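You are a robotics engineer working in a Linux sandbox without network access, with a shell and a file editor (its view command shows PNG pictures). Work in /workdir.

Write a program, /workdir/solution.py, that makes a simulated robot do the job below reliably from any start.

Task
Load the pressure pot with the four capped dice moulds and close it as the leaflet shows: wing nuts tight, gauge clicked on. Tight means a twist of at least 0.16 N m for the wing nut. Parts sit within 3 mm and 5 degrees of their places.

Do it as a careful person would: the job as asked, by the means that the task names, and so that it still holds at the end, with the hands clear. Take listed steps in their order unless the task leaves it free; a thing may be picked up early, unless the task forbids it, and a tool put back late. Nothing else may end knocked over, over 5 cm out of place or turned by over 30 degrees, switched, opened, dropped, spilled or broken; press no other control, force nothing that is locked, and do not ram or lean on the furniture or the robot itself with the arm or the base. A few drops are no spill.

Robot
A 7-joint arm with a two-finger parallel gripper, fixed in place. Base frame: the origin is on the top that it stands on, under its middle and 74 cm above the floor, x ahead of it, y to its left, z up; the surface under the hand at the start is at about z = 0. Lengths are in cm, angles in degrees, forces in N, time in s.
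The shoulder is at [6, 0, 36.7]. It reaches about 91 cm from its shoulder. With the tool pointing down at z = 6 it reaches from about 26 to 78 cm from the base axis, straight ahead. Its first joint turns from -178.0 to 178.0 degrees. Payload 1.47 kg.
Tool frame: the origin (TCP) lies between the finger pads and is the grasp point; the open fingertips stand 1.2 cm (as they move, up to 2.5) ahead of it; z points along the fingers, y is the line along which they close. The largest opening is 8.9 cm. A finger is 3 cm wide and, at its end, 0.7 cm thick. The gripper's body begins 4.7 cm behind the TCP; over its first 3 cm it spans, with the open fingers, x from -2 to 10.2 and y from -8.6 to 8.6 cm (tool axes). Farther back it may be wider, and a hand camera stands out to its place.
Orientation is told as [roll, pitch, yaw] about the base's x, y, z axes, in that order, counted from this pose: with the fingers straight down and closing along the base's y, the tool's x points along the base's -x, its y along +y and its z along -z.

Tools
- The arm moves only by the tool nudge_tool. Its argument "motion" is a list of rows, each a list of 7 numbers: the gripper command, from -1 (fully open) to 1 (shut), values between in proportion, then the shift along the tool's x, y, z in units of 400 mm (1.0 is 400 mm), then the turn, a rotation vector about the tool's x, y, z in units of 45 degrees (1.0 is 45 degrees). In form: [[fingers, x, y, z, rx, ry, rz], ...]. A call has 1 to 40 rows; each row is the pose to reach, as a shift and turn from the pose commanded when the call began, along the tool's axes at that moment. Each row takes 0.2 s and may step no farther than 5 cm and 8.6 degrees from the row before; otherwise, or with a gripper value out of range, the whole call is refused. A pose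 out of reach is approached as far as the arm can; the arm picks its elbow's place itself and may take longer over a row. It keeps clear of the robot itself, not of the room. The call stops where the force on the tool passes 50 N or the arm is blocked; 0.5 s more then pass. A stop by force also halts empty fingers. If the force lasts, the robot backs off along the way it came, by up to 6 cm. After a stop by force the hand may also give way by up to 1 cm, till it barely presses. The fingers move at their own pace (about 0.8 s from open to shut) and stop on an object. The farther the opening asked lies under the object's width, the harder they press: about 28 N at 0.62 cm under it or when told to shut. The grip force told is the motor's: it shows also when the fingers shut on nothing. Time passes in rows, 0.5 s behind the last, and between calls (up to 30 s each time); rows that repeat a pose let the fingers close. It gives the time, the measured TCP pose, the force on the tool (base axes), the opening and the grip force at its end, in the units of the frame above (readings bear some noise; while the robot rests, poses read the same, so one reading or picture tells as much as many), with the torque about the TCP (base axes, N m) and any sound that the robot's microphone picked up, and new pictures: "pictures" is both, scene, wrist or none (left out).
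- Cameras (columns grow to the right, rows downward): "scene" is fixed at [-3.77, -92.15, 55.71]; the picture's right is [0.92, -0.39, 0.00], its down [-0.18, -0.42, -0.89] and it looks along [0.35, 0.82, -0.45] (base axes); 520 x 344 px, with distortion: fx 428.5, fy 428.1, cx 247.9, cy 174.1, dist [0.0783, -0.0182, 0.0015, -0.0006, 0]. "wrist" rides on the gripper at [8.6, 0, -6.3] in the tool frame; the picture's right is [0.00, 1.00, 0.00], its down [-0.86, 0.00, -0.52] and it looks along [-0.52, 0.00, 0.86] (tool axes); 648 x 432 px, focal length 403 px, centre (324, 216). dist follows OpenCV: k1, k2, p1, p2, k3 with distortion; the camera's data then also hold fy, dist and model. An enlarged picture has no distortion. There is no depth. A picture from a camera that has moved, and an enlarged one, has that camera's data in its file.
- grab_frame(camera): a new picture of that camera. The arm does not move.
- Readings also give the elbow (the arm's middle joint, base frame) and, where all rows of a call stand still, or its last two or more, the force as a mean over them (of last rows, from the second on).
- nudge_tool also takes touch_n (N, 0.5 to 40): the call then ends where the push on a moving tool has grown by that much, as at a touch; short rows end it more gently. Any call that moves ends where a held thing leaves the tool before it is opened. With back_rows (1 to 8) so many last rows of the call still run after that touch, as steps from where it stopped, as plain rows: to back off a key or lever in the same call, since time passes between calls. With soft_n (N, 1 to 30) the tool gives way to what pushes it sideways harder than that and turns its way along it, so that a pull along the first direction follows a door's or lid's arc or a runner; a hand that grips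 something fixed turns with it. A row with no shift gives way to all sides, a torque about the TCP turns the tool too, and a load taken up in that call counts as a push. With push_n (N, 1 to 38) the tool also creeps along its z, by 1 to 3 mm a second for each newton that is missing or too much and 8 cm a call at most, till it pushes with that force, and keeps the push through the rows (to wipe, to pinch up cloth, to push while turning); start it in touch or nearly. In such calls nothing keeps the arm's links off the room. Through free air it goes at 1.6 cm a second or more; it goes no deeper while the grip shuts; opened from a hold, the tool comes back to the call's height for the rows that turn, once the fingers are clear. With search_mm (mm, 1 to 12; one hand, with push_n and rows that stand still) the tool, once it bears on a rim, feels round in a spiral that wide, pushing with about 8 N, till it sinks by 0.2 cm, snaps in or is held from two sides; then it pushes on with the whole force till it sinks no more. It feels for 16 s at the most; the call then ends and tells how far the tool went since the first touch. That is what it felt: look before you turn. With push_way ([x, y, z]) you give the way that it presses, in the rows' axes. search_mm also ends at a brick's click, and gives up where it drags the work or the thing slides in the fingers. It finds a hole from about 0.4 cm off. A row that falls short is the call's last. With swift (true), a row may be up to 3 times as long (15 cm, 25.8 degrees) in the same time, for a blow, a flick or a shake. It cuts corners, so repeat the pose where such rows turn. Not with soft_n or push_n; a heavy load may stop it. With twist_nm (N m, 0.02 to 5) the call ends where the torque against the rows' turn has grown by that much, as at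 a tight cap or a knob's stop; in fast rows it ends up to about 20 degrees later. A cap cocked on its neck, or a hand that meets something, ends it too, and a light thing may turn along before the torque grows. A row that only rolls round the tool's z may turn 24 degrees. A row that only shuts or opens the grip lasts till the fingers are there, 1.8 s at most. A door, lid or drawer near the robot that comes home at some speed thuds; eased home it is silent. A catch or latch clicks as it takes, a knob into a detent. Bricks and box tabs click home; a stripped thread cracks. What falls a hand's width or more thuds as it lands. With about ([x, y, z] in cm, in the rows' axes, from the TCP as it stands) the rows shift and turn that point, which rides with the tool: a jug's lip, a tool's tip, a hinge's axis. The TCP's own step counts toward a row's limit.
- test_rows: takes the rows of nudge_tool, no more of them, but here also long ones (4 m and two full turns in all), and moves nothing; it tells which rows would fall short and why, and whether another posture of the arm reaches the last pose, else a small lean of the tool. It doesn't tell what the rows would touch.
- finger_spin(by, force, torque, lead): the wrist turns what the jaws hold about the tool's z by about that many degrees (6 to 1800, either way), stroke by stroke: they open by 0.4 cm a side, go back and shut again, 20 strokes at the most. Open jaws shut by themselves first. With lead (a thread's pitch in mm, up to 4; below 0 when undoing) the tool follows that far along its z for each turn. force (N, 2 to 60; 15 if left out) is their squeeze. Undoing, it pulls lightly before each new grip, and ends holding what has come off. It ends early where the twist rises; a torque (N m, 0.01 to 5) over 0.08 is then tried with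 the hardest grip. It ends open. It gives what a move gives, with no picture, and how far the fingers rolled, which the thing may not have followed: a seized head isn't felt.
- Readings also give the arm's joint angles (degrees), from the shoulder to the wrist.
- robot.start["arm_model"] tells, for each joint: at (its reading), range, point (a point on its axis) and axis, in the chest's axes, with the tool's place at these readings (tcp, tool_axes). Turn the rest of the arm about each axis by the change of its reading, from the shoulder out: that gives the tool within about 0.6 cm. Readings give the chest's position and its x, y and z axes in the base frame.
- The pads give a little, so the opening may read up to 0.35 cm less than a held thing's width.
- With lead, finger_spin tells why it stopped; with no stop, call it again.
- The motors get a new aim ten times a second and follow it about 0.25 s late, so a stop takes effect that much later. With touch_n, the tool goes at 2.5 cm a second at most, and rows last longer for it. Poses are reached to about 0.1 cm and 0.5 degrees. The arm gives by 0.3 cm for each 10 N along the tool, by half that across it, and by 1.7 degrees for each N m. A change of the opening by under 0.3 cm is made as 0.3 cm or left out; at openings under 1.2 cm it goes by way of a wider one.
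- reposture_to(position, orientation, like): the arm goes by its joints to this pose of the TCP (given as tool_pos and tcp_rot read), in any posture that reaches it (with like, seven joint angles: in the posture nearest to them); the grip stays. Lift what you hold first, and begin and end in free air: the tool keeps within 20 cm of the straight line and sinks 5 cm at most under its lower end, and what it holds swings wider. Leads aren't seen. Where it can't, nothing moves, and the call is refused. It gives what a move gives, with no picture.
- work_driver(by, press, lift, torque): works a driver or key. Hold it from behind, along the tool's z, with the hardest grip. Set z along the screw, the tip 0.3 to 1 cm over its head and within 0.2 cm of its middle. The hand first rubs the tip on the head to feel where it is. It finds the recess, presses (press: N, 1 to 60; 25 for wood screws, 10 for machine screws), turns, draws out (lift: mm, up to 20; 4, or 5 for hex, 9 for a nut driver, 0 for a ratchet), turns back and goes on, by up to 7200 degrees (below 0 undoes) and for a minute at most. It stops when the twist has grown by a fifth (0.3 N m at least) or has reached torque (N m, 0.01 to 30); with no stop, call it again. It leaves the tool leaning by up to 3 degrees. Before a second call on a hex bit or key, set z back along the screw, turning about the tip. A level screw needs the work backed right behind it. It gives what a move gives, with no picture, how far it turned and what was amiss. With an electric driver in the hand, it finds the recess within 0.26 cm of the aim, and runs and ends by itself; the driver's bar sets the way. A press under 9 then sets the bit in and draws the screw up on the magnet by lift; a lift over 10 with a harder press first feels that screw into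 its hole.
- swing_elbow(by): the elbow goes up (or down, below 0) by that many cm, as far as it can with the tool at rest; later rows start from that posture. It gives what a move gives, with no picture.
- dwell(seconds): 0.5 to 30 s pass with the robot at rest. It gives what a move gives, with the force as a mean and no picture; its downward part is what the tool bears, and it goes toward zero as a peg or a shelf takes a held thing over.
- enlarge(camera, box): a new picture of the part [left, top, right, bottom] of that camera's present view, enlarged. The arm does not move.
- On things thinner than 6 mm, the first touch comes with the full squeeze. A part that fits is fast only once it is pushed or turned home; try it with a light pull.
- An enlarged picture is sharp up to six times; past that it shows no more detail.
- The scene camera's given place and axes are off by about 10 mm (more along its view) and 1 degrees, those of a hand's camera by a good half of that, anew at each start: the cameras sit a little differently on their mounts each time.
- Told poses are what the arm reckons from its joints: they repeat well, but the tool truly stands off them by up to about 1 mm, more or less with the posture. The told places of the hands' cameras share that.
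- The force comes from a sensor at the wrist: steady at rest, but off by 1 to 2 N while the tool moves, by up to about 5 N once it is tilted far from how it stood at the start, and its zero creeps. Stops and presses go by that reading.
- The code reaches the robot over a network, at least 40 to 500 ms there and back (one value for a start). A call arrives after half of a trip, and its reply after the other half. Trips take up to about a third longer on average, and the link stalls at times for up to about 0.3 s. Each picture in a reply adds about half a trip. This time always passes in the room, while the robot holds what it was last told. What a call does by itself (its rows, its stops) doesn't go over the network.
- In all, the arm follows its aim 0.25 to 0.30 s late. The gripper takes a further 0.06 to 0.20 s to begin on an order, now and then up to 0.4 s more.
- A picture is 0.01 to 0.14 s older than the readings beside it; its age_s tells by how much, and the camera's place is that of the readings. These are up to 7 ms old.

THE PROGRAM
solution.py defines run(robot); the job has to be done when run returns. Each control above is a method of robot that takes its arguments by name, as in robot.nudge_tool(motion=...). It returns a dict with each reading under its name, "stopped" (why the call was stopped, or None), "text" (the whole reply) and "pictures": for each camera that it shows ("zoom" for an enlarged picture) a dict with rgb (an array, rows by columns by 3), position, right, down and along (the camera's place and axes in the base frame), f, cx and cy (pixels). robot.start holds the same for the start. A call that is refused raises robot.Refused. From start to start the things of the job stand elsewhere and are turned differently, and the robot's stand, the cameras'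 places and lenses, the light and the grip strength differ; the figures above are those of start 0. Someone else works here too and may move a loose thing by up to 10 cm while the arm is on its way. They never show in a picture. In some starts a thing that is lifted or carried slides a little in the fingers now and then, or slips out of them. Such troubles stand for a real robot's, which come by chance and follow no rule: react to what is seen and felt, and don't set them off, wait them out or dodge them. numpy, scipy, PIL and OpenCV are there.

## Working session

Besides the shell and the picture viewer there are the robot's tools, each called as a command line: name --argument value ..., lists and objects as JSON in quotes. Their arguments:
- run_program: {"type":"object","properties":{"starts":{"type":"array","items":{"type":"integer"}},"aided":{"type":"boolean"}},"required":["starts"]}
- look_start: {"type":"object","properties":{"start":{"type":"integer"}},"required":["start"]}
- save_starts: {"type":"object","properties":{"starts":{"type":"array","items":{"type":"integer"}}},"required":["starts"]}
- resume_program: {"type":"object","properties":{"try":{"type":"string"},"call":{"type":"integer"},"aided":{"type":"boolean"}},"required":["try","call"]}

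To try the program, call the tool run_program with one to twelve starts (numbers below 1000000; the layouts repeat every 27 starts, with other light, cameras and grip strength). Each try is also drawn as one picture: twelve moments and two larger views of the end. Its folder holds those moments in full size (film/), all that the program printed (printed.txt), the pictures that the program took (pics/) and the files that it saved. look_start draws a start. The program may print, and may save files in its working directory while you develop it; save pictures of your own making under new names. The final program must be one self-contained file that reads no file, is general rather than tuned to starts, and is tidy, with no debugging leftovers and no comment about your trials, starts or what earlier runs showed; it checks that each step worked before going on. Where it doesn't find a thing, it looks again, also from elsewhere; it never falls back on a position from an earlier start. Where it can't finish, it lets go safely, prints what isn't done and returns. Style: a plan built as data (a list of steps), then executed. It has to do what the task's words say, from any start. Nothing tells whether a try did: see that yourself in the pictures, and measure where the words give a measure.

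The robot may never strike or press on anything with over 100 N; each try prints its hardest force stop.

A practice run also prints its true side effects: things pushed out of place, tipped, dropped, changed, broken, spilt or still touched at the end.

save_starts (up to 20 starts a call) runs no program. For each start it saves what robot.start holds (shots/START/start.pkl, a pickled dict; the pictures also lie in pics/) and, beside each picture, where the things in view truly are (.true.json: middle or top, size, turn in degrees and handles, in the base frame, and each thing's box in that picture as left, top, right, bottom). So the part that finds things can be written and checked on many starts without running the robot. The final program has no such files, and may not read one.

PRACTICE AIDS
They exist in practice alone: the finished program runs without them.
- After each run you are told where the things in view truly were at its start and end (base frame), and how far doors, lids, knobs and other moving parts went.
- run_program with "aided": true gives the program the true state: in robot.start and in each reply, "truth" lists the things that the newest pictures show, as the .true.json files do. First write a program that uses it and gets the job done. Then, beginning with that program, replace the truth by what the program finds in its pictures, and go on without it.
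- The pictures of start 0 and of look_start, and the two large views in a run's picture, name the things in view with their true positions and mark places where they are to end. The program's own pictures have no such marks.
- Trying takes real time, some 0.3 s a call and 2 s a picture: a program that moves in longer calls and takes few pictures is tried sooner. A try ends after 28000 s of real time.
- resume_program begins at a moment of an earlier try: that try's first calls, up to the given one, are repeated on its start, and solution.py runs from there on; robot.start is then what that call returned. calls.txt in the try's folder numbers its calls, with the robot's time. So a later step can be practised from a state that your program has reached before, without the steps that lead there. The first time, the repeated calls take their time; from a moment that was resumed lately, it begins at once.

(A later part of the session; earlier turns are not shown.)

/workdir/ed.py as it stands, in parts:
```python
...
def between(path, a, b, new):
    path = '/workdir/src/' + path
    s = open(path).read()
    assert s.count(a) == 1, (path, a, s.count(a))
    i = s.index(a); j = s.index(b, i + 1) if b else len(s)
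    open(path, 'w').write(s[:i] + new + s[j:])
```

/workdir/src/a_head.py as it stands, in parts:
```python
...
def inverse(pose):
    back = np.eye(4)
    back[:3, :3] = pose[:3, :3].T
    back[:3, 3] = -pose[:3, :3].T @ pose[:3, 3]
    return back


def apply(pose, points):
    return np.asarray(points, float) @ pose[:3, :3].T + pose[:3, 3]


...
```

```bash
cd /workdir && cat src/i_hand.py src/j_job.py
```

```text
# ---------------------------------------------------------------- picking and placing

SQUEEZE = 0.8
PITCH_HALF = 0.06
TIGHT = 0.35
IN_HAND = (0.5, 0.2, 0.5, 0.3, 10, 0.3)
HOPS = np.array([(x, y) for x in np.arange(-0.6, 0.61, 0.05) for y in np.arange(-0.6, 0.61, 0.05)])


class Hand:
    """Takes things, keeps watch on them in the fingers and sets them down."""

    def __init__(self, arm, bench):
        self.arm, self.bench = arm, bench
        self.grasp = self.gripped = None
        self.shunned = []

    def rise(self, pose):
        """How far a thing has to be lifted from a pose to be in free air."""
        pot = self.bench.pot.pose
        return max(5.0, (pot[2, 3] + STUD_TOP + 1.5 - pose[2, 3]) * (apart(pose, pot) < 12))

    def planner(self, thing):
        return GraspPlanner(thing, self.bench.things(thing), self.rise(thing.pose))

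    def spots(self, thing):
        """Places on the board to stand a thing on. Let go aslant, it falls upright; an overturned one may first be laid flat."""
        spot, tilt = self.bench.free_spot(thing), tilt_of(thing.pose)
        tilts = [0] + [-12, 12, -25, 25, -31, 31] * (tilt > 10) + [-90, 90] * (tilt > 105)
        lifts = [shift(z=-apply(turn(X, tilt), thing.shape.skin)[:, 2].min()) for tilt in tilts]
        return [Place(lift @ spot @ turn(Z, heading) @ turn(Y, tilt), 5.0, cost=min(abs(tilt), 60) / 12)
                for heading in range(0, 360, 45) for tilt, lift in zip(tilts, lifts)]

    def grip(self, thing, grasp, views, place):
        """Takes hold of a thing, after a last look from just above it."""
        arm, bench, width = self.arm, self.bench, grasp.hold.grip.width
        arm.fingers(grasp.opening)
        self.shunned.append(grasp.poses(thing)[-1])
        if not arm.go(grasp.poses(thing), bench.things(), chains(place.poses(grasp.hold), bench.things(thing))[1][:8, 0]):
            raise Trouble("there is no way to it")
        last, blockers = [arm.close_up(thing.skin)], bench.things(thing, TABLE)
        seen = refine(replace(thing), last, blockers, NUDGED)
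        log("hover", seen.pose[:3, 3] - thing.pose[:3, 3], seen.score, *truth(seen))  # DEV
        if seen.score < 0.6 * thing.score or apart(seen.pose, thing.pose) > 0.5:
            raise Trouble("it is no longer where it was")
        thing.pose = refine(seen, views + 2 * last, blockers, STANDING if angle_between(thing.underside, -Z) < 0.2 else FREE).pose
        at = grasp.poses(thing)[-1]
        arm.move(placed(at, at[:3, 3] + 0.2 * grasp.way), touch_n=6)
        if not arm.reply["stopped"]:
            arm.move(at, 0.25, touch_n=5)
        if arm.reply["stopped"]:
            raise Trouble("the fingers met something")
        arm.settle(at)
        if grasp.hold.grip.skew and clearance(hand_at(at, width).skin, [TABLE, bench.board]) < 0.5:
            arm.fingers(width + 0.7)
            arm.move(shift(z=-0.5) @ at, 0.06, touch_n=3)
            arm.move(shift(z=0.1) @ arm.pose)
        arm.fingers(width - SQUEEZE)
        log("grip", arm.opening, arm.reply["grip_force"], arm.force, (inverse(arm.pose) @ at)[:3, 3])  # DEV
        if abs(arm.opening + 0.1 - width) > 0.35 or arm.reply["grip_force"] < 5:
            arm.fingers(grasp.opening)
            raise Trouble("the jaws did not close on it")
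        short = (inverse(arm.pose) @ at)[:3, 3] * (1, 0, 1)
        arm.held = Thing(thing.shape, shift(*short) @ inverse(at) @ thing.pose)
        self.grasp, arm.width = grasp, arm.opening
        self.gripped = refine(replace(arm.held), [self._own_view()], (), IN_HAND)
        log("gripped", self.gripped.middle - arm.held.middle, turn_vector(self.gripped.pose @ inverse(arm.held.pose)), self.gripped.score, *truth(self.arm.load))  # DEV

    def take(self, thing, grasp, views, place):
        """Picks a loose thing up."""
        self.grip(thing, grasp, views, place)
        self.bench.loose.remove(thing)
        above, _, at = grasp.poses(thing)
        if self.arm.move(shift(*0.6 * unit(grasp.way + 3 * Z)) @ at, 0.3, touch_n=18)["stopped"]:
            self.arm.move(at, 0.3)
            self.release(grasp.opening - grasp.hold.grip.width, 1.0)
            self.bench.loose.append(thing)
            raise Trouble("it is caught on something")
        self.arm.move(above, 2.0)

    def shove(self, thing):
        """Pushes a loose thing that cannot be grasped where it lies some way aside."""
        arm, bench, self.shunned = self.arm, self.bench, []
        poses = self.planner(thing).shove(bench.board.pose)
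        arm.fingers(0)
        if not poses or not arm.go(poses, bench.things()):
            bench.loose.sort(key=lambda other: other is thing)
            raise Trouble("there is no way to grasp it")
        if arm.move(poses[2], 0.5, touch_n=5)["stopped"]:
            raise Trouble("the fingers met something")
        arm.move(poses[4], 0.5, touch_n=8)
        way = (arm.pose - poses[2])[:3, 3]
        log("SHOVE", way, arm.reply["stopped"], 180 - tilt_of(arm.pose))  # DEV
        thing.pose, thing.doubt = shift(*way - unit(way)) @ thing.pose, 0.6
        arm.move(shift(*-0.5 * unit(way)) @ arm.pose)
        arm.free = arm.move(shift(*way) @ poses[0], 2.0, touch_n=10)["tool_pos"]

    def _own_view(self):
        return self.arm.close_up(self.arm.load.skin, 1.2).from_hand()

    def watch(self):
        """Looks whether the held thing has slid in the fingers, and notes how it lies now."""
        before, view = self.gripped, self._own_view()
        seen = refine(replace(before), [view], (), IN_HAND)
        if seen.score < 0.8 * before.score:
            middle = shift(*before.middle)
            for angle in range(-30, 31, 10):
                tipped = Thing(before.shape, middle @ turn(Y, angle) @ inverse(middle) @ before.pose)
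                refine(tipped, [view], (), (0.6, 0.1, 0.6, 0.3, 10, 0.3), (1.5, *FINE))
                seen = tipped if tipped.score > seen.score + 0.05 else seen
        slide = seen.pose @ inverse(before.pose)
        log("in hand", seen.middle - before.middle, turn_vector(slide), seen.score, *truth(self.arm.load))  # DEV
        if np.linalg.norm(seen.middle - before.middle) > 0.2 or abs(turn_vector(slide)[1]) > 2.5:
            self.arm.held.pose, self.gripped = slide @ self.arm.held.pose, seen
            log("SLID", *truth(self.arm.load))  # DEV

    def carry(self, place):
        """Brings the held thing above a place, and gives the pose that it is to have there."""
        if not self.arm.go(place.poses(self.grasp.hold), self.bench.things()):
            raise Trouble("there is no way to its place")
        self.watch()
        return place.pose @ turn(Z, -self.grasp.side)

    def lower(self, pose, entry, play, force, jams):
        """Lowers the held thing to a pose in a hole or on a peg that begins so far above it.

        Where it lands on a rim, or so many times where it is wedged, it hops to the likeliest spot that is left,
        which lies the way the rim pushes it.
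        """
        arm = self.arm
        goal = pose @ inverse(arm.held.pose)
        chance, hint = np.exp(-(HOPS ** 2).sum(1) / 0.03) + 0.01 * np.exp(-(HOPS ** 2).sum(1) / 0.2), 1
        finds = np.linalg.norm(HOPS - HOPS[:, None], axis=2) < play
        if arm.move(shift(z=entry + 0.9) @ goal, touch_n=6)["stopped"]:
            raise Trouble("something is in its way")
        for _ in range(16):
            aim = shift(*HOPS[(finds @ (chance * hint)).argmax()]) @ goal
            arm.move(shift(z=entry + 0.3) @ aim, 0.3, touch_n=6)
            arm.settle(shift(z=entry + 0.3) @ aim, 1)
            still = arm.lean()
            for _ in range(4):
                arm.move(shift(z=-0.3) @ aim, max(0.07, entry / 30), touch_n=force)
                push = arm.lean(0.12) - still
                landed, aside = (arm.pose - goal)[:3, 3], np.linalg.norm(push[:2])
                log("down", (aim - goal)[:2, 3], landed, push)  # DEV
                if push[2] > 1.5:
                    break
            if landed[2] < 0.1 + min(entry, 1) / 5:
                if aside < 1.5 or not jams:
                    return
                jams -= 1
            chance[np.linalg.norm(HOPS - landed[:2], axis=1) < play] *= 0.15
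            hint = np.exp(unit(HOPS - landed[:2]) @ unit(push[:2]) * np.clip(1.5 * aside - 0.6, 0, 3))
            arm.move(shift(z=0.3) @ arm.pose)
        raise Trouble("it does not go in")

    def release(self, spare, rise):
        """Lets go and lifts the hand clear."""
        arm, self.arm.held = self.arm, None
        arm.fingers(self.grasp.hold.grip.width + spare)
        arm.free = arm.move(shift(z=rise) @ arm.pose, 2.0)["tool_pos"]

    def set_down(self, place=None):
        """Stands the held thing on a free spot of the board."""
        arm, thing = self.arm, self.arm.load
        place = place or self.planner(thing).place(self.grasp.hold, self.spots(thing))
        if not place:
            raise Trouble("there is no room to set it down")
        pose = self.carry(place)
        thing.pose, thing.doubt = shift(z=BOARD_TOP - Thing(thing.shape, pose).skin[:, 2].min()) @ pose, 0.6
        goal = thing.pose @ inverse(arm.held.pose)
        arm.move(shift(z=1.2) @ goal, touch_n=5)
        with suppress(Slip):
            arm.move(shift(z=-0.4) @ goal, 0.15, touch_n=3)
        self.release(2.5, place.rise)
        self.bench.loose.insert(0, thing)

    def stand_clear(self):
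        """Leaves the hand empty and in free air; what cannot be carried to a free spot is lowered where it is."""
        arm = self.arm
        try:
            if arm.held:
                self.set_down()
        except Trouble:
            if arm.held:
                arm.move(shift(z=-arm.load.skin[:, 2].min()) @ arm.pose, 1.0, touch_n=4)
                self.release(RELEASE, 5.0)

    def is_fast(self):
        """Tries with a light pull whether the held thing is caught."""
        arm, pose = self.arm, self.arm.pose
        arm.rest()
        arm.move(shift(z=0.7) @ pose, 0.07, touch_n=7)
        caught = bool(arm.reply["stopped"])
        log("pull", caught, (arm.pose - pose)[:3, 3], arm.force)  # DEV
        arm.move(pose, 0.2, touch_n=10)
        return caught

    def _regrip(self, offset):
        """Opens clear of the wings, goes half a turn back and by an offset in the base frame, and shuts again."""
        arm = self.arm
        offset = arm.pose[:3, :3].T @ offset
        arm.asked = HUB.width + WING_ROOM
        rows = [arm.row()] * 2 + [arm.row(share * offset, -180 * share * Z) for share in (*np.linspace(0, 1, 9)[1:], 1)]
        arm.asked = HUB.width - SQUEEZE
        arm.run(rows + [arm.row(offset, -180 * Z)] * 3)
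        if arm.reply["stopped"] or arm.opening > arm.width + 0.4:
            raise Trouble("the jaws did not close on the nut")

    def _tighten(self, room, zero):
        """Turns slowly through the room that is left of a stroke; says whether the nut has become tight."""
        arm = self.arm
        for _ in range(30):
            twist = arm.twist() - zero
            if twist > TIGHT or room < (-25 if twist > 0.15 else 2):
                break
            room -= arm.roll(3, 1.5) if twist > 0.15 or arm.reply["stopped"] else arm.roll(min(room, 60), 2, twist_nm=0.2)
            log("  creep", arm.twist() - zero, arm.opening, bearing(arm.pose[:3, 0]))  # DEV
        return arm.twist() - zero > TIGHT

    def screw(self, height):
        """Screws the held nut down from so high over its seat, half a turn at a time, till it is tight."""
        arm = self.arm
        level, lowest, caught = arm.pose[2, 3], arm.pose[2, 3] - height, False
        zero, still = arm.twist(), arm.force
        for stroke in range(26):
            options = {} if caught else {"push_n": 5}
            turned = arm.roll(180, 22.5, caught * PITCH_HALF, twist_nm=0.12, **options)
            log("stroke", stroke, turned, arm.pose[:3, 3], arm.force - still, arm.twist() - zero, arm.opening)  # DEV
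            if self._tighten(180 - turned, zero):
                return
            pushed = (arm.force - still)[:2]
            caught = caught or stroke % 2 and self.is_fast()
            level = max(lowest, level - PITCH_HALF * bool(caught))
            self._regrip(np.r_[0.01 * (pushed - pushed.clip(-3, 3)), level - arm.pose[2, 3]])
        raise Trouble("the nut does not get tight")

    def click(self):
        """Pushes the held thing home; says whether it has snapped in."""
        arm, pose = self.arm, self.arm.pose
        arm.move(shift(z=-1.1) @ pose, 0.1, touch_n=26)
        log("click", arm.force, (arm.pose - pose)[:3, 3], arm.reply.get("heard"), arm.reply["stopped"])  # DEV
        arm.move(shift(z=0.03 * max(arm.force[2], 0)) @ arm.pose, 0.3)
        log("yaw after click", arm.view() and 0, *truth(arm.load))  # DEV
        return self.is_fast()

    def press(self, thing):
        """Presses on top of a thing with the shut fingers, from just above it."""
        arm, pose = self.arm, self.arm.pose
        log("yaw before press", arm.view() and 0, *truth(thing))  # DEV
        arm.fingers(0)
        top = placed(pose, apply(thing.pose, (0, 0, thing.shape.height + tip_reach(0))))
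        arm.move(shift(z=0.8) @ top, touch_n=6)
        arm.move(shift(z=-1.3) @ top, 0.1, touch_n=28)
        log("press", arm.force, (arm.pose - top)[:3, 3], arm.reply.get("heard"), arm.reply["stopped"])  # DEV
        arm.move(pose)


# ---------------------------------------------------------------- the job

@dataclass
class Step:
    """A part to fit: what it goes on and its pose there.

    It meets that part at the entry's height over its seat, with some play, and slides on under some force.
    A part that has to be fixed then rests short of its seat, by its travel.
    """
    name: str
    shape: Shape
    base: str
    seat: np.ndarray
    entry: float
    play: float = 0.14
    force: float = 2.5
    fixing: str = None
    travel: float = 0.0


PLAN = [
    Step("carrier", CARRIER, "pot", shift(z=POT_FLOOR), POT_GASKET - POT_FLOOR, play=0.25, force=5),
    *(Step(f"mould {k}", MOULD, "carrier", shift(*at, CARRIER_FLOOR), RING_TOP - CARRIER_FLOOR)
      for k, at in enumerate(RINGS, 1)),
    *(Step(f"cap {k}", CAP, f"mould {k}", shift(z=MOULD.height - CAP_PLUG), CAP_PLUG) for k in range(1, 5)),
    Step("cover", COVER, "pot", shift(z=POT_GASKET), STUD_TOP - POT_GASKET, play=0.11, force=7),
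    *(Step(f"wing nut {k}", NUT, "pot", shift(*STUDS[stud], COVER_LEVEL), STUD_TOP - COVER_LEVEL, force=4, fixing="screw", travel=0.8)
      for k, stud in enumerate((0, 2, 1, 3), 1)),
    Step("gauge", GAUGE, "cover", shift(z=BLOCK_TOP), 1.3, force=9, fixing="click", travel=0.1),
]


class Job:
    def __init__(self, robot):
        self.arm = Arm(robot)
        self.bench = Bench(self.arm, {step.shape: sum(other.shape is step.shape for other in PLAN) for step in PLAN})
        self.hand = Hand(self.arm, self.bench)

    def seat(self, step):
        return self.bench.seated[step.base].pose @ step.seat

    def seats(self, step):
        seat, screw = self.seat(step), step.fixing == "screw"
        return [Place(seat @ turn(Z, side), self.hand.rise(seat), None if screw else side, 180 * screw)
                for side in (GRIPS[step.shape][0].sides if step.shape is COVER else range(0, 360, 15))]

    def fetch(self, step):
        """Takes a part in a grasp that suits its seat, standing it up on the board first if need be."""
        hand, shape = self.hand, step.shape
        for _ in range(5):
            thing, views = self.bench.find(shape)
            planner = hand.planner(thing)
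            choice = planner.grasp(self.seats(step), GRIPS[shape][:1], 21 if shape in (MOULD, CAP) else 1, hand.shunned)
            if choice:
                hand.take(thing, choice[0], views, choice[1])
                return choice[1]
            choice = planner.grasp(hand.spots(thing), GRIPS[shape], 180, hand.shunned)
            if choice:
                log("REGRASP", choice[0].hold.grip.width, tilt_of(choice[0].hold.pose), tilt_of(choice[1].pose))  # DEV
                hand.take(thing, choice[0], views, choice[1])
                hand.set_down(choice[1])
            else:
                hand.shove(thing)
        raise Trouble("it does not come to stand upright")

    def aim(self, step, place):
        """Carries the part above its seat, looks at the seat once more and gives the pose for the part."""
        arm, bench, base = self.arm, self.bench, self.bench.seated[step.base]
        pose = self.hand.carry(place)
        if step.shape is COVER:
            return pose
        view = arm.close_up(Thing(step.shape, pose).skin, 1.0)
        seen = refine(replace(base), [view], bench.things(base, TABLE) + [arm.load], SHIFTED, (0.35, *FINE))
        log("base", seen.pose[:3, 3] - base.pose[:3, 3], seen.score, *truth(seen))  # DEV
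        if seen.score > 0.35 and apart(seen.pose, base.pose) < 0.6:
            return seen.pose @ inverse(base.pose) @ pose
        if not bench.pot_stands(arm.view(), arm.load):
            raise Trouble("the pot is not where it was")
        return pose

    def sits(self, step, seen):
        """Whether a part is seen on its seat, or on its way there if it is yet to be fixed."""
        off = inverse(self.seat(step)) @ seen.pose
        log("check", step.name, off[:3, 3], turn_vector(off), seen.score, *truth(seen))  # DEV
        turned = not step.fixing and step.shape.period and abs(wrap(bearing(off[:3, 0]), step.shape.period)) > 4
        astray = np.linalg.norm(off[:2, 3]) > (0.8 if step.fixing else 0.5) or off[2, 3] > step.travel + 0.45
        return seen.score > 0.3 and tilt_of(off) < 4.5 and not turned and not astray

    def see(self, step):
        """Looks at a fitted part and notes its pose; gives the views. One that is not on its seat is loose again."""
        bench, thing, views = self.bench, self.bench.seated[step.name], []
        spins = [thing.pose @ spin for spin in attitudes(step.shape, (0,))] if step.fixing else [thing.pose]
        for _ in range(2):
            views = bench.looks(thing, 2, views=views, leans=(8, 20, 30), margin=2.5)
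            seen = locate(step.shape, views, thing.middle, spins, bench.things(thing, TABLE), 0.6, (0.3, 0.3, 0.5, 4, 4, 20))
            if self.sits(step, seen):
                level = (seen.pose if step.fixing else self.seat(step))[2, 3]
                thing.pose, thing.score = placed(upright(seen.pose), (*seen.pose[:2, 3], level)), seen.score
                return views
        del bench.seated[step.name]
        bench.loose.insert(0, replace(seen, doubt=0.3))
        raise Trouble("it does not sit in its place")

    def put(self, step):
        """Brings a part onto its seat and keeps hold of it."""
        pose = self.aim(step, self.fetch(step))
        self.hand.lower(shift(z=step.travel) @ pose, step.entry - step.travel, step.play, step.force, 0 if step.fixing else 2)
        self.bench.seated[step.name] = Thing(step.shape, pose)

    def hold_again(self, step):
        """Takes hold of a part that is on its seat but not fixed yet."""
        views, thing = self.see(step), self.bench.seated[step.name]
        places = [Place(thing.pose @ turn(Z, side), 5.0, side, 180 * (step.fixing == "screw")) for side in GRIPS[step.shape][0].sides]
        choice = self.hand.planner(thing).grasp(places, GRIPS[step.shape][:1], 1)
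        if not choice:
            raise Trouble("there is no way to grasp it")
        self.hand.grip(thing, choice[0], views, choice[1])

    def fit(self, step):
        hand = self.hand
        if step.name not in self.bench.seated:
            self.put(step)
        elif step.fixing:
            self.hold_again(step)
        thing, seat, fixed = self.bench.seated[step.name], self.seat(step), True
        try:
            if step.fixing == "screw":
                hand.screw(self.arm.load.pose[2, 3] - seat[2, 3])
            elif step.fixing == "click":
                fixed = hand.click()
        finally:
            if self.arm.held:
                left = self.arm.load.pose
                thing.pose = placed(aligned(left, seat, step.shape.period), (*left[:2, 3], seat[2, 3]))
                hand.release(WING_ROOM if step.fixing else RELEASE, hand.rise(seat))
        if not fixed:
            hand.press(thing)
            raise Trouble("it has not snapped in")
        if step.fixing == "screw":
            self.bench.follow_pot()
            thing.pose = placed(thing.pose, self.seat(step)[:3, 3])
        self.see(step)
        if thing.pose[2, 3] > seat[2, 3] + 0.55:
            raise Trouble("it is not home")

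    def do(self, step):
        """Carries out a step, and begins it anew after any trouble; says whether it is done."""
        self.hand.shunned = []
        for attempt in range(8):
            try:
                self.arm.withdraw()
                if self.arm.held:
                    self.hand.set_down()
                if attempt in (3, 6):
                    self.bench.survey()
                elif attempt or not self.bench.seated:
                    self.bench.follow_pot()
                self.fit(step)
                return True
            except (Trouble, self.arm.robot.Refused) as trouble:
                print(f"{step.name}: {trouble}")
                log("TROUBLE", step.name, trouble)  # DEV
                if isinstance(trouble, Slip) and step.name not in self.bench.seated:
                    log("SLIP at", trouble.load.middle, tilt_of(trouble.load.pose))  # DEV
                    self.bench.note_fall(trouble.load)
        return False


def run(robot):
    job = Job(robot)
    left = list(itertools.dropwhile(job.do, PLAN))
    job.hand.stand_clear()
    print(f"Not done: {', '.join(step.name for step in left)}." if left else "The pot is loaded and closed.")
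```

```bash
cd /workdir && cat ed.py lg.sh sl.sh t24.py t39.py; python - <<'E'
from ed import *
between('a_head.py','def inverse(pose):','def apply(', 'def inverse(pose):\n    return np.linalg.inv(pose)\n\n\n')
E
sed -n 52,62p src/a_head.py
```

```text
def sub(path, old, new):
    path = '/workdir/src/' + path
    s = open(path).read()
    assert s.count(old) == 1, (path, old, s.count(old))
    open(path, 'w').write(s.replace(old, new))
def between(path, a, b, new):
    path = '/workdir/src/' + path
    s = open(path).read()
    assert s.count(a) == 1, (path, a, s.count(a))
    i = s.index(a); j = s.index(b, i + 1) if b else len(s)
    open(path, 'w').write(s[:i] + new + s[j:])
#!/bin/bash
# lg.sh RUN START FROM TO [width]: full log between calls
sed -E 's/^#([0-9]+) [0-9]+s /\1 /; s/ tilt 0 yawerr/ y/; s/-0\.00/0/g; s/0\.00/0/g; s/\b0\././g; s/; the commanded pose.*//' /workdir/runs/$1_start$2/log.txt | awk -v a=$3 -v b=$4 '$1>=a && $1<=b' | grep -vE "REFUSED|   from|STATE|force on the tool changed|the torque" | cut -c1-${5:-170}
#!/bin/bash
# sl.sh RUN START [from-pattern] [n]: short log
f=$(ls -d /workdir/runs/$1_start$2)/log.txt
grep -vE "  fits|stroke|REFUSED|STATE|   from|creep|STOPPED nudge_tool stopped in row [0-9]+: the torque|travel True" $f | sed -E 's/^#([0-9]+) [0-9]+s /\1 /; s/stopped in row.*//; s/ tilt 0 yawerr/ y/; s/-0\.00/0/g; s/0\.00/0/g; s/\b0\././g' | awk -v p="${3:-.}" 'f||$0~p{f=1;print}' | head -${4:-60} | cut -c1-${5:-170}
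from off import *
import lib
def state(run,name):
    s=lib._dec(pickle.load(open(f'/workdir/runs/{run}/state_{name}.pkl','rb')))
    class A: pass
    arm=A(); arm.mount=s['mount']; b=Bench(arm,{}); b.__dict__.update(s['bench']); return s,b
if __name__=='__main__':
  for run,name in (('027_start7','wingnut4'),('027_start2','wingnut4'),('027_start2','wingnut3'),('027_start6','cap4')):
    try: s,b=state(run,name)
    except Exception as e: print(run,name,e); continue
    for t in b.loose: print(run,name,t.shape.name,t.middle,'tilt',round(tilt_of(t.pose)),'x',t.pose[:3,0],'y',t.pose[:3,1],'z',t.pose[:3,2],'low',t.skin[:,2].min().round(2),t.doubt)
from t28 import *
import lib, lib_old
lib.log=lambda *a: None
def mkarm(L,joints,held,op):
    arm=object.__new__(L.Arm); arm.random=np.random.default_rng(0); arm.joints=joints; arm.pose=forward(joints)[0][0]; arm.opening=op; arm.asked=op; arm.held=held; return arm
def stats(j0,w,held):
    if w is None: return (np.nan,)*4
    J=np.vstack([np.linspace(a,b,15) for a,b in zip([j0,*w],w)]); P=forward(J)[0]
    return len(w),P[:,2,3].max(),max(tilt_of(p@held.pose) for p in P) if held else 0,sum(np.abs(b-a).max() for a,b in zip([j0,*w],w))
s,b=state('028_start26','nograsp2'); nut=b.loose[0]; h=Hand(None,b)
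nut.pose=shift(-.1,-.4)@nut.pose
pl=h.planner(nut); g,p=pl.grasp(h.spots(nut),GRIPS[NUT])
held=Thing(NUT,inverse(g.poses(nut)[-1])@nut.pose); j0=np.array([-11,11,12,154,-9,15,8.]); things=b.things(nut)
costs,ways=chains(p.poses(g.hold),things); costs = costs + np.abs(ways[:, 0] - j0).max(1, initial=0) / 150
for i in costs.argsort()[[0,5,10,20]]:
    t0=time.time(); w=Router(mkarm(lib,j0,held,3.9),ways[i,0],things).way(); print(stats(j0,w,held),round(time.time()-t0,1))
rng=np.random.default_rng(3); R=[]
things=b.room+[b.pot]
while len(R)<50:
    isheld=len(R)%2; hold=shift(0,0,2.5)@turn(Y,rng.choice([0,0,15,-15]) if isheld else rng.uniform(-50,50))@DOWN
    held=Thing(MOULD,inverse(hold)) if isheld else None
    js=[]
    for k in range(2):
        for _ in range(100):
            pos=(rng.uniform(10,48),rng.uniform(-25,65),6) if k==0 or not isheld else (26.5+rng.uniform(-4,4),20+rng.uniform(-4,4),12.5)
            pose=shift(*pos)@turn(Z,rng.uniform(0,360))@hold
            if crowding(pose,4.0,things+[COLUMN])==np.inf: continue
            c,w=chains([pose],things)
            if len(c) and c[0]<4:
                if k: c=c+np.abs(w[:,0]-js[0]).max(1)/150
                js.append(w[c.argmin(),0]); break
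    if len(js)<2: continue
    t0=time.time(); w1=mkarm(lib_old,js[0],held,4.0).plan_way(js[1],things); t1=time.time(); w2=Router(mkarm(lib,js[0],held,4.0),js[1],things).way(); t2=time.time()
    R.append((isheld,*stats(js[0],w1,held),t1-t0,*stats(js[0],w2,held),t2-t1))
R=np.array(R)
for k in (0,1):
    m=R[R[:,0]==k]; print('held',k,'fail',np.isnan(m[:,1]).sum(),np.isnan(m[:,6]).sum()); print(np.nanmean(m,0)); print(np.nanmax(m,0))
print(R[R[:,0]==1].round(1))
    return pose


def inverse(pose):
    return np.linalg.inv(pose)


def apply(pose, points):
    return np.asarray(points, float) @ pose[:3, :3].T + pose[:3, 3]
```

```bash
cd /workdir && grep -n "TROUBLE\|=====\|travel False" runs/031_start14/log.txt | cut -c1-200 | tail -40; grep -n "TROUBLE\|=====\|travel False" runs/031_start16/log.txt | cut -c1-200
```

```text
1:#2 2s ===== carrier
22:#103 334s ===== mould 1
35:#153 467s ===== mould 2
48:#204 588s ===== mould 3
61:#261 693s ===== mould 4
67:#283 742s   travel False False [51, 5, 3, 156, -29, 22, -55] [25, 26, 10]
76:#316 807s ===== cap 1
88:#359 885s ===== cap 2
101:#404 969s ===== cap 3
114:#448 1039s ===== cap 4
127:#503 1141s ===== cover
137:#574 1298s   travel False False [-61, 38, 4, 103, -4, 39, 10] [37, -48, 10]
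138:#575 1312s   travel False False [-61, 38, 4, 103, -4, 39, 10] [37, -48, 10]
144:#602 1381s ===== wing nut 1
187:#697 1667s ===== wing nut 2
201:#752 1752s   travel False False [-40, 34, -37, 124, 37, 34, -32] [16, -47, 9]
202:#753 1759s TROUBLE wing nut 2 there is no way to its place
211:#797 1826s   travel False False [-48, 31, -29, 124, 29, 31, -98] [16, -47, 9]
212:#798 1831s TROUBLE wing nut 2 there is no way to its place
221:#841 1904s   travel False False [-40, 34, -36, 124, 36, 34, 77] [17, -47, 9]
222:#842 1912s TROUBLE wing nut 2 there is no way to its place
242:#951 2099s   travel False False [-8, 38, -49, 126, 50, 37, 14] [30, -40, 9]
243:#952 2106s TROUBLE wing nut 2 there is no way to its place
280:#1061 2408s ===== wing nut 3
313:#1155 2698s ===== wing nut 4
345:#1247 2952s ===== gauge
1:#2 2s ===== carrier
34:#185 642s TROUBLE carrier it does not go in
35:#186 663s   travel False False [61, 37, -108, 151, -133, -52, 6] [27, -10, 20]
36:#187 682s   travel False False [61, 37, -108, 151, -133, -52, 6] [27, -10, 20]
45:#228 773s   travel False False [-40, 9, -26, 145, 8, 28, 29] [21, -36, 13]
46:#229 795s   travel False False [-40, 9, -26, 145, 8, 28, 29] [21, -36, 13]
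47:#230 830s   travel False False [-40, 9, -26, 145, 8, 28, 29] [21, -36, 13]
48:#231 857s   travel False False [-40, 9, -26, 145, 8, 28, 29] [21, -36, 13]
49:#232 868s TROUBLE carrier there is no way to its place
58:#273 959s   travel False False [-44, 8, -23, 145, 7, 27, 106] [21, -36, 13]
59:#274 963s TROUBLE carrier it has slipped out of the fingers
62:#275 964s   travel False 1 [-44, 8, -23, 145, 7, 27, 106] [21, -36, 13]
70:#339 1117s   travel False False [-60, 8, -7, 145, 2, 27, 95] [21, -36, 14]
71:#340 1138s   travel False False [-60, 8, -7, 145, 2, 27, 95] [21, -36, 13]
72:#341 1158s   travel False False [-60, 8, -7, 145, 2, 27, 95] [21, -36, 13]
73:#342 1175s   travel False False [-60, 8, -7, 145, 2, 27, 95] [21, -36, 13]
74:#343 1183s TROUBLE carrier there is no way to its place
83:#382 1257s   travel False False [-61, 10, -6, 142, 2, 28, 35] [21, -38, 13]
84:#383 1273s   travel False False [-61, 10, -6, 142, 2, 28, 34] [21, -38, 13]
85:#384 1286s   travel False False [-61, 10, -6, 142, 2, 28, 34] [21, -38, 13]
86:#385 1301s   travel False False [-61, 10, -6, 142, 2, 28, 34] [21, -38, 13]
87:#386 1309s TROUBLE carrier there is no way to its place
102:#447 1429s ===== mould 1
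127:#574 1671s TROUBLE mould 1 it does not go in
144:#645 1798s ===== mould 2
157:#696 1887s ===== mould 3
180:#769 1987s   travel False 2 [107, 81, -104, 174, 81, 81, -95] [27, -7, 15]
182:#777 2000s TROUBLE mould 3 it does not sit in its place
195:#831 2090s ===== mould 4
209:#891 2199s ===== cap 1
221:#934 2262s ===== cap 2
233:#979 2340s ===== cap 3
249:#1037 2455s ===== cap 4
262:#1089 2554s ===== cover
269:#1114 2587s TROUBLE cover it has slipped out of the fingers
277:#1146 2641s   travel False False [-35, 43, -25, 100, 25, 43, 86] [37, -49, 10]
284:#1169 2690s ===== wing nut 1
318:#1261 2953s ===== wing nut 2
324:#1283 3002s   travel False False [-45, 6, -11, 162, 6, 12, -87] [22, -26, 9]
325:#1284 3011s TROUBLE wing nut 2 there is no way to its place
364:#1398 3295s ===== wing nut 3
396:#1480 3518s ===== wing nut 4
429:#1579 3816s ===== gauge
445:#1626 3903s TROUBLE gauge it has not snapped in
```

```bash
cd /workdir && ./lg.sh 031 16 100 447 190; grep -n "def plan_way" -A48 lib_old.py
```

```text
104 down [-.25 .05] [-.20 .03 .51] [1.59 -1.24 3.85]
110 down [.15 -.20] [.14 -.13 .59] [-.59 1.23 2.96]
115 down [0 .35] [-.02 .26 .52] [-2.22 -3.11 4.01]
121 down [-.20 -.25] [-.16 -.13 .57] [1.18 3.59 3.73]
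127 down [.30 .30] [.19 .36 7.11] [-3.62 .27 2.86]
133 down [-.35 .30] [-.31 .23 7.07] [-.10 .55 .59]
135 down [-.35 .30] [-.23 .32 6.87] [.79 2.41 2.43]
141 down [-.10 .50] [-.11 .39 .71] [.04 -3.67 3.22]
146 down [0 -.40] [.04 -.28 .65] [.29 4.05 3.80]
152 down [.40 .10] [.36 .11 .71] [-1.26 .38 3.20]
158 down [-.45 -.10] [-.40 -.16 .90] [1.26 .05 1.47]
160 down [-.45 -.10] [-.37 -.19 .87] [1.53 .27 1.93]
166 down [.40 -.30] [.42 -.26 1.03] [-1.93 1.10 3.00]
172 down [-.45 .20] [-.39 .20 1.04] [-.79 -.90 .80]
174 down [-.45 .20] [-.25 .12 .86] [-2.18 -.68 -.27]
176 down [-.45 .20] [-.16 .10 .71] [-1.40 -.55 2.65]
182 down [-.50 .15] [-.31 .09 .84] [2.96 -.80 .90]
184 down [-.50 .15] [-.33 .12 .84] [3.28 -.84 2.40]
185 TROUBLE carrier it does not go in
186   travel False False [61, 37, -108, 151, -133, -52, 6] [27, -10, 20]
187   travel False False [61, 37, -108, 151, -133, -52, 6] [27, -10, 20]
194   travel True 3 [-34, 37, -46, 114, -142, -45, -102] [21, -36, 13]
197 in hand [-.02 .06 .07] [.03 1.63 .02] .21 | err [-.11 -.13 .76] tilt 2 yawerr 11.00
208 pot [26.51 -9.97 1.00] -90.02 .78 moved [0 .06] .09 mount [-.34 .37 -1.03] [-.34 -.16 .22] | err [.01 .03 -.05] y -.02
216   fits [(.57, .57, 0), (.75, .55, 0)]
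216 inspect carrier 2 [21.48 -36.18 4.20] tilt 0 score .55 | err [-.12 -.08 0] y -1.62
221 hover [.01 -.02 0] .43 | err [-.11 -.10 0] y -1.36
225 grip 1.80 19.20 [-.97 -.53 .28] [0 .03 0]
226 gripped [0 -.04 .06] [-.05 .06 -.04] .46 | err [-.10 -.09 0] y -1.70
228   travel False False [-40, 9, -26, 145, 8, 28, 29] [21, -36, 13]
229   travel False False [-40, 9, -26, 145, 8, 28, 29] [21, -36, 13]
230   travel False False [-40, 9, -26, 145, 8, 28, 29] [21, -36, 13]
231   travel False False [-40, 9, -26, 145, 8, 28, 29] [21, -36, 13]
232 TROUBLE carrier there is no way to its place
236   travel True 3 [9, 30, -72, 142, 48, 39, 79] [21, -36, 13]
239 in hand [-.01 .05 0] [.02 .21 -.07] .44 | err [-.07 -.07 .04] y -1.00
251 pot [26.55 -10 1.00] -90 .75 moved [.03 -.04] .02 mount [-.34 .37 -1.03] [-.34 -.16 .22] | err [.05 0 -.05] y 0
259   fits [(.57, .57, 0), (.76, .56, 0)]
259 inspect carrier 2 [21.39 -36.27 4.20] tilt 0 score .56 | err [-.11 -.07 0] y -.60
264 hover [.03 .04 0] .47 | err [-.08 -.04 0] y .04
270 grip 1.80 19.30 [-1.06 -.34 .30] [.08 -.05 -.09]
271 gripped [.04 -.04 .07] [.08 -.47 -.03] .45 | err [-.10 .01 0] y -.40
273   travel False False [-44, 8, -23, 145, 7, 27, 106] [21, -36, 13]
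274 TROUBLE carrier it has slipped out of the fingers
274 SLIP at [21.29 -36.27 9.28] .22
275 STOPPED reposture_to the held thing left the tool
275   travel False 1 [-44, 8, -23, 145, 7, 27, 106] [21, -36, 13]
309 pot [26.50 -10.01 1.00] -90.27 .74 moved [-.03 0] .31 mount [-.34 .37 -1.03] [-.34 -.16 .22] | err [0 -.01 -.05] y -.27
317 survey [('cov', 37, -49, .8), ('car', 21, -36, .64), ('mou', 26, 22, .78), ('mou', 19, 22, .75), ('mou', 32, 39, .73), ('mou', 19, 29, .71), ('cap', 42, 4, .77), ('cap', 37, 32, .75), ('
325   fits [(.62, .62, 1), (.79, .59, 0)]
325 inspect carrier 2 [21.40 -36.28 4.20] tilt 0 score .59 | err [0 .02 0] y -.50
333 hover [-.12 -.11 0] .47 | err [-.12 -.09 0] y -.40
336 grip 1.76 20.60 [-.96 -.43 -.28] [-.03 -.03 .05]
337 gripped [.03 -.04 .08] [.02 -.21 -.01] .45 | err [-.15 -.02 0] y -.40
339   travel False False [-60, 8, -7, 145, 2, 27, 95] [21, -36, 14]
340   travel False False [-60, 8, -7, 145, 2, 27, 95] [21, -36, 13]
341   travel False False [-60, 8, -7, 145, 2, 27, 95] [21, -36, 13]
342   travel False False [-60, 8, -7, 145, 2, 27, 95] [21, -36, 13]
343 TROUBLE carrier there is no way to its place
344   travel True 1 [-49, 10, -18, 142, 7, 28, 107] [21, -38, 13]
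347 in hand [.02 .02 .01] [0 -.34 0] .46 | err [-.08 -.06 .03] y -.20
359 pot [26.49 -10 .99] -90.16 .79 moved [-.01 .01] .10 mount [-.34 .37 -1.03] [-.34 -.16 .22] | err [-.01 0 -.06] y -.16
367   fits [(.61, .61, 1), (.61, .54, 0)]
367 inspect carrier 2 [21.50 -37.70 4.20] tilt 0 score .54 | err [0 0 0] y -.31
373 hover [-.08 -.10 0] .46 | err [-.08 -.10 0] y -.23
379 grip 1.80 19.20 [-.65 -.25 -.30] [-.04 .03 0]
380 gripped [.09 -.08 .01] [.03 -1.47 -.01] .48 | err [-.17 -.11 0] y -.20
382   travel False False [-61, 10, -6, 142, 2, 28, 35] [21, -38, 13]
383   travel False False [-61, 10, -6, 142, 2, 28, 34] [21, -38, 13]
384   travel False False [-61, 10, -6, 142, 2, 28, 34] [21, -38, 13]
385   travel False False [-61, 10, -6, 142, 2, 28, 34] [21, -38, 13]
386 TROUBLE carrier there is no way to its place
389   travel True 2 [-8, 19, -57, 141, 30, 32, 90] [21, -38, 14]
392 in hand [-.03 .03 .05] [-.01 .72 .06] .47 | err [-.13 -.04 .04] tilt 1 yawerr .30
403 pot [26.49 -9.99 .99] -90.17 .78 moved [0 0] 0 mount [-.34 .37 -1.03] [-.34 -.16 .22] | err [-.01 .01 -.06] y -.17
411   fits [(.59, .59, 1), (.6, .53, 0)]
411 inspect carrier 2 [21.49 -37.57 4.20] tilt 0 score .53 | err [-.01 .03 0] y -.07
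417 hover [-.07 -.05 0] .48 | err [-.08 -.03 0] y -.58
420 grip 1.80 19.30 [-.47 .17 -.70] [.04 0 .01]
421 gripped [.10 -.06 -.02] [.04 -.79 -.05] .45 | err [-.05 0 0] y -.90
428   travel True 3 [59, 45, -108, 152, -128, -58, 0] [26, -10, 20]
431 in hand [-.04 .04 .12] [.03 .42 .01] .46 | err [.06 -.04 -.02] y 0
432 base [.02 0 0] .72 | err [.01 0 -.06] y -.16
438 down [0 0] [-.03 .05 -.02] [-.47 .37 4.62]
447 check carrier [-.06 -.02 -.10] [.36 -.47 .52] .44 | err [-.05 -.01 -.11] y .35
447 ===== mould 1
863:    def plan_way(self, goal, things, margin=2.5):
864-        """Stations in joint space that lead to the goal clear of the things, or None."""
865-        ends = forward([self.joints, goal])[0]
866-        best, way = self._way_cost([self.joints, goal], things, margin), [goal]
867-        if best < np.inf and (not self.held or np.abs(goal - self.joints).max() < 30):
868-            return way
869-        options = []
870-        for reach, height in itertools.product((np.inf, 33), (17, 22, 28, 36)):
871-            stations = []
872-            for share in np.linspace(0, 1, 5):
873-                joints = self.joints + share * (goal - self.joints)
874-                pose = forward(joints)[0][0]
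875-                if self.held:
876-                    lean = righting((pose @ self.held.pose)[:3, 2])
877-                    pose = placed(lean @ pose, pose[:3, 3])
878-                out = pose[:2, 3] - SHOULDER[:2]
879-                pose[:2, 3] -= unit(out) * max(np.linalg.norm(out) - reach, 0)
880-                pose[2, 3] = max(height, ends[0, 2, 3] + share * (ends[1, 2, 3] - ends[0, 2, 3]))
881-                near = postures(pose)
882-                if len(near):
883-                    stations.append(near[np.argmin(np.linalg.norm(near - joints, axis=1) + 10 * strain(near))])
884-            options += [stations[1:-1], stations] + ([[stations[0], stations[-1]]] if stations else [])
885-        for attempt in range(160):
886-            if attempt >= len(options) + 20 and best < np.inf:
887-                break
888-            if attempt < len(options):
889-                stations = options[attempt]
890-            else:
891-                shares = np.sort(self.random.uniform(0.1, 0.9, 1 + attempt % 2))
892-                stations = self.joints + np.outer(shares, goal - self.joints)
893-                stations += self.random.normal(0, 12 + attempt / 6, stations.shape) + (0, -8, 0, -8, 0, 0, 0)
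894-                stations = list(stations.clip(LIMITS[:, 0] + 4, LIMITS[:, 1] - 4))
895-            cost = self._way_cost([self.joints, *stations, goal], things, margin) + 0.05 * len(stations)
896-            if cost < best:
897-                best, way = cost, [*stations, goal]
898-        return way if best < np.inf else None
899-
900-    def _stride(self, start, end):
901-        """Goes straight through joint space, in halves if need be and by rows close to the robot; says whether it got there."""
902-        span = np.abs(end - start).max()
903-        if span < (35 if self.held else 70):
904-            pose = forward(end)[0][0]
905-            angles = Rotation.from_matrix(pose[:3, :3] @ DOWN[:3, :3].T).as_euler("xyz", degrees=True)
906-            try:
907-                reply = self.robot.reposture_to(position=pose[:3, 3].tolist(), orientation=angles.tolist(), like=end.tolist())
908-                return not self._read(reply)["stopped"]
909-            except self.robot.Refused:
910-                log("   from", self.joints.round(), self.pose[:3, 3], "to", end.round(), pose[:3, 3])  # DEV
911-                if span < 8:
```

```bash
cd /workdir && ./lg.sh 031 16 60 104 190; echo; ./lg.sh 031 16 447 645 170; echo; ./lg.sh 031 16 696 790 170
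```

```text
60   fits [(.57, .57, 0), (.72, .52, 0)]
60 inspect carrier 2 [22.54 11.10 4.20] tilt 0 score .52 | err [.04 .10 0] y 1.11
67 hover [-.06 -.07 0] .45 | err [-.02 .03 0] y .20
70 grip 1.80 21.60 [-.04 -.47 .47] [-.03 -.02 -.01]
71 gripped [-.03 -.05 .09] [0 -.07 .05] .51 | err [-.01 .04 0] y 0
77   travel True 3 [59, 42, -108, 152, -130, -56, 2] [26, -10, 20]
80 in hand [.06 .01 .06] [-.03 -.38 .02] .43 | err [.05 .02 -.01] y -.10
81 base [0 .01 0] .71 | err [.01 -.02 -.05] y -.10
87 down [0 0] [.03 -.05 .51] [-.47 .07 4.86]
92 down [-.05 .05] [-.04 .01 .51] [-.41 .31 5.05]
98 down [.05 .15] [.09 .11 .50] [-.75 .31 4.95]
104 down [-.25 .05] [-.20 .03 .51] [1.59 -1.24 3.85]

447 check carrier [-.06 -.02 -.10] [.36 -.47 .52] .44 | err [-.05 -.01 -.11] y .35
447 ===== mould 1
454   fits [(.85, .85, 0), (.87, .67, 0)]
454 inspect mould 2 [26.03 22.08 2.50] tilt 0 score .67 | err [.03 -.02 0] y .01
460 hover [.06 -.03 0] .86 | err [.09 -.05 -.01] y -.02
466 grip 3.89 17.00 [-.97 -.18 -.69] [-.11 -.05 -.04]
467 gripped [-.22 -.06 .23] [.01 -.46 0] .65 | err [.03 -.08 -.01] y .53
475   travel True 3 [-107, 44, 102, 158, 108, -53, 98] [29, -13, 17]
478 in hand [-.05 .03 .15] [-.07 .68 0] .63 | err [-.04 -.13 -.04] y -4.78
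479 base [-.19 .05 0] .50 | err [-.21 .01 -.01] y .35
485 down [0 0] [-.03 -.07 .76] [.50 -.19 3.04]
491 down [.05 .10] [.07 .06 .70] [.42 -.87 2.94]
496 down [.15 -.10] [.24 -.13 .44] [.87 -.79 2.75]
502 down [-.15 .10] [-.13 .09 .69] [.35 -.19 3.36]
508 down [-.15 -.10] [-.14 -.14 .74] [.27 .18 3.17]
514 down [.10 .15] [.14 .04 .63] [.36 -.66 2.52]
520 down [.05 -.20] [.04 -.16 .66] [.96 .20 1.71]
526 down [.05 .25] [.07 .23 .71] [.05 -.92 2.83]
532 down [.05 -.30] [.01 -.25 .60] [.71 .12 1.63]
538 down [-.15 .15] [-.14 .12 .66] [.37 -.75 2.76]
544 down [-.25 -.10] [-.20 -.06 .67] [.86 -.16 2.53]
550 down [.30 .10] [.34 .05 .74] [-.42 -.75 2.64]
556 down [.20 -.20] [.23 -.22 .35] [-.54 .14 3.47]
562 down [-.10 .25] [-.08 .17 .70] [-.41 -.77 3.02]
567 down [-.35 .05] [-.31 .09 .73] [.82 .17 2.10]
573 down [.20 .25] [.22 .21 .74] [-.14 -.89 2.16]
574 TROUBLE mould 1 it does not go in
581   travel True 3 [-62, 15, -7, 143, 32, 21, 81] [21, -38, 10]
584 in hand [.06 .01 .07] [.15 12.46 -.05] .60 | err [.06 0 .01] tilt 13 yawerr -7.17
584 SLID | err [.06 .01 -.03] tilt 13 yawerr -6.44
597 pot [26.50 -10 .99] -90.07 .80 moved [.01 -.01] .10 mount [-.34 .37 -1.03] [-.34 -.16 .22] | err [0 0 -.06] y -.07
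605   fits [(.84, .84, 0), (1.03, .83, 0)]
605 inspect mould 2 [21.33 -37.81 2.50] tilt 0 score .83 | err [-.07 -.01 0] y .30
610 hover [0 -.01 0] .85 | err [-.07 -.02 0] y .27
613 grip 3.89 16.30 [-1.17 .04 -.68] [.01 0 .03]
614 gripped [-.19 -.01 .17] [.12 -.60 -.02] .69 | err [-.07 -.11 0] tilt 1 yawerr -.70
619   travel True 2 [56, 47, -104, 158, -110, -50, -59] [29, -13, 17]
622 in hand [-.06 0 .07] [.04 -.07 0] .62 | err [.01 -.05 .02] tilt 1 yawerr -.62
623 base [-.08 .09 0] .51 | err [.01 .05 -.01] y -.55
629 down [0 0] [.02 -.02 .54] [.79 -.47 2.39]
635 down [.15 -.05] [.13 -.10 -.01] [-.73 .13 3.58]
645 check mould 1 [-.03 0 -.01] [-.48 .02 -.06] .65 | err [.03 .01 -.02] y -.61
645 ===== mould 2

696 check mould 2 [.02 -.16 -.14] [1.85 -.34 -.13] .57 | err [-.04 -.11 -.14] y .32
696 ===== mould 3
703   fits [(.81, .81, 0), (.95, .75, 0)]
703 inspect mould 2 [32.48 39.33 1.50] tilt 0 score .75 | err [.08 -.07 0] y -.12
712 hover [.05 .05 0] .84 | err [.13 -.02 0] y -.15
718 grip 3.89 16.90 [-1.09 .12 -1.04] [-.08 -.02 .10]
719 gripped [-.24 -.02 .21] [.01 -.27 0] .62 | err [.11 -.04 0] y -.22
726   travel True 3 [100, 63, -114, 170, 58, 76, -24] [24, -7, 17]
729 in hand [-.09 0 .14] [.02 -1.29 -.01] .56 | err [.02 -.08 .03] tilt 1 yawerr -6.83
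730 base [.01 -.09 0] .54 | err [.19 -.03 -.01] y -.55
736 down [0 0] [-.06 .01 .64] [-1.01 .77 3.09]
742 down [-.15 .10] [-.11 .13 .04] [-.01 .44 4.06]
753 check mould 3 [-.06 -.19 -.06] [.87 .68 8.87] .63 | err [-.06 -.01 -.06] y -.67
769 SHORT row 1 (row 1: the arm would meet the robot's body; short by 2.5 cm and 5.0 degrees; another posture of the arm reaches the last pose)
769   travel False 2 [107, 81, -104, 174, 81, 81, -95] [27, -7, 15]
777 check mould 3 [-.02 -.20 -.05] [.15 -.45 8.85] .53 | err [-.06 -.02 -.06] y -.70
777 TROUBLE mould 3 it does not sit in its place
784 pot [26.52 -9.96 .99] -90.19 .83 moved [.02 .04] -.12 mount [-.34 .37 -1.03] [-.34 -.16 .22] | err [.02 .04 -.06] y -.19
```

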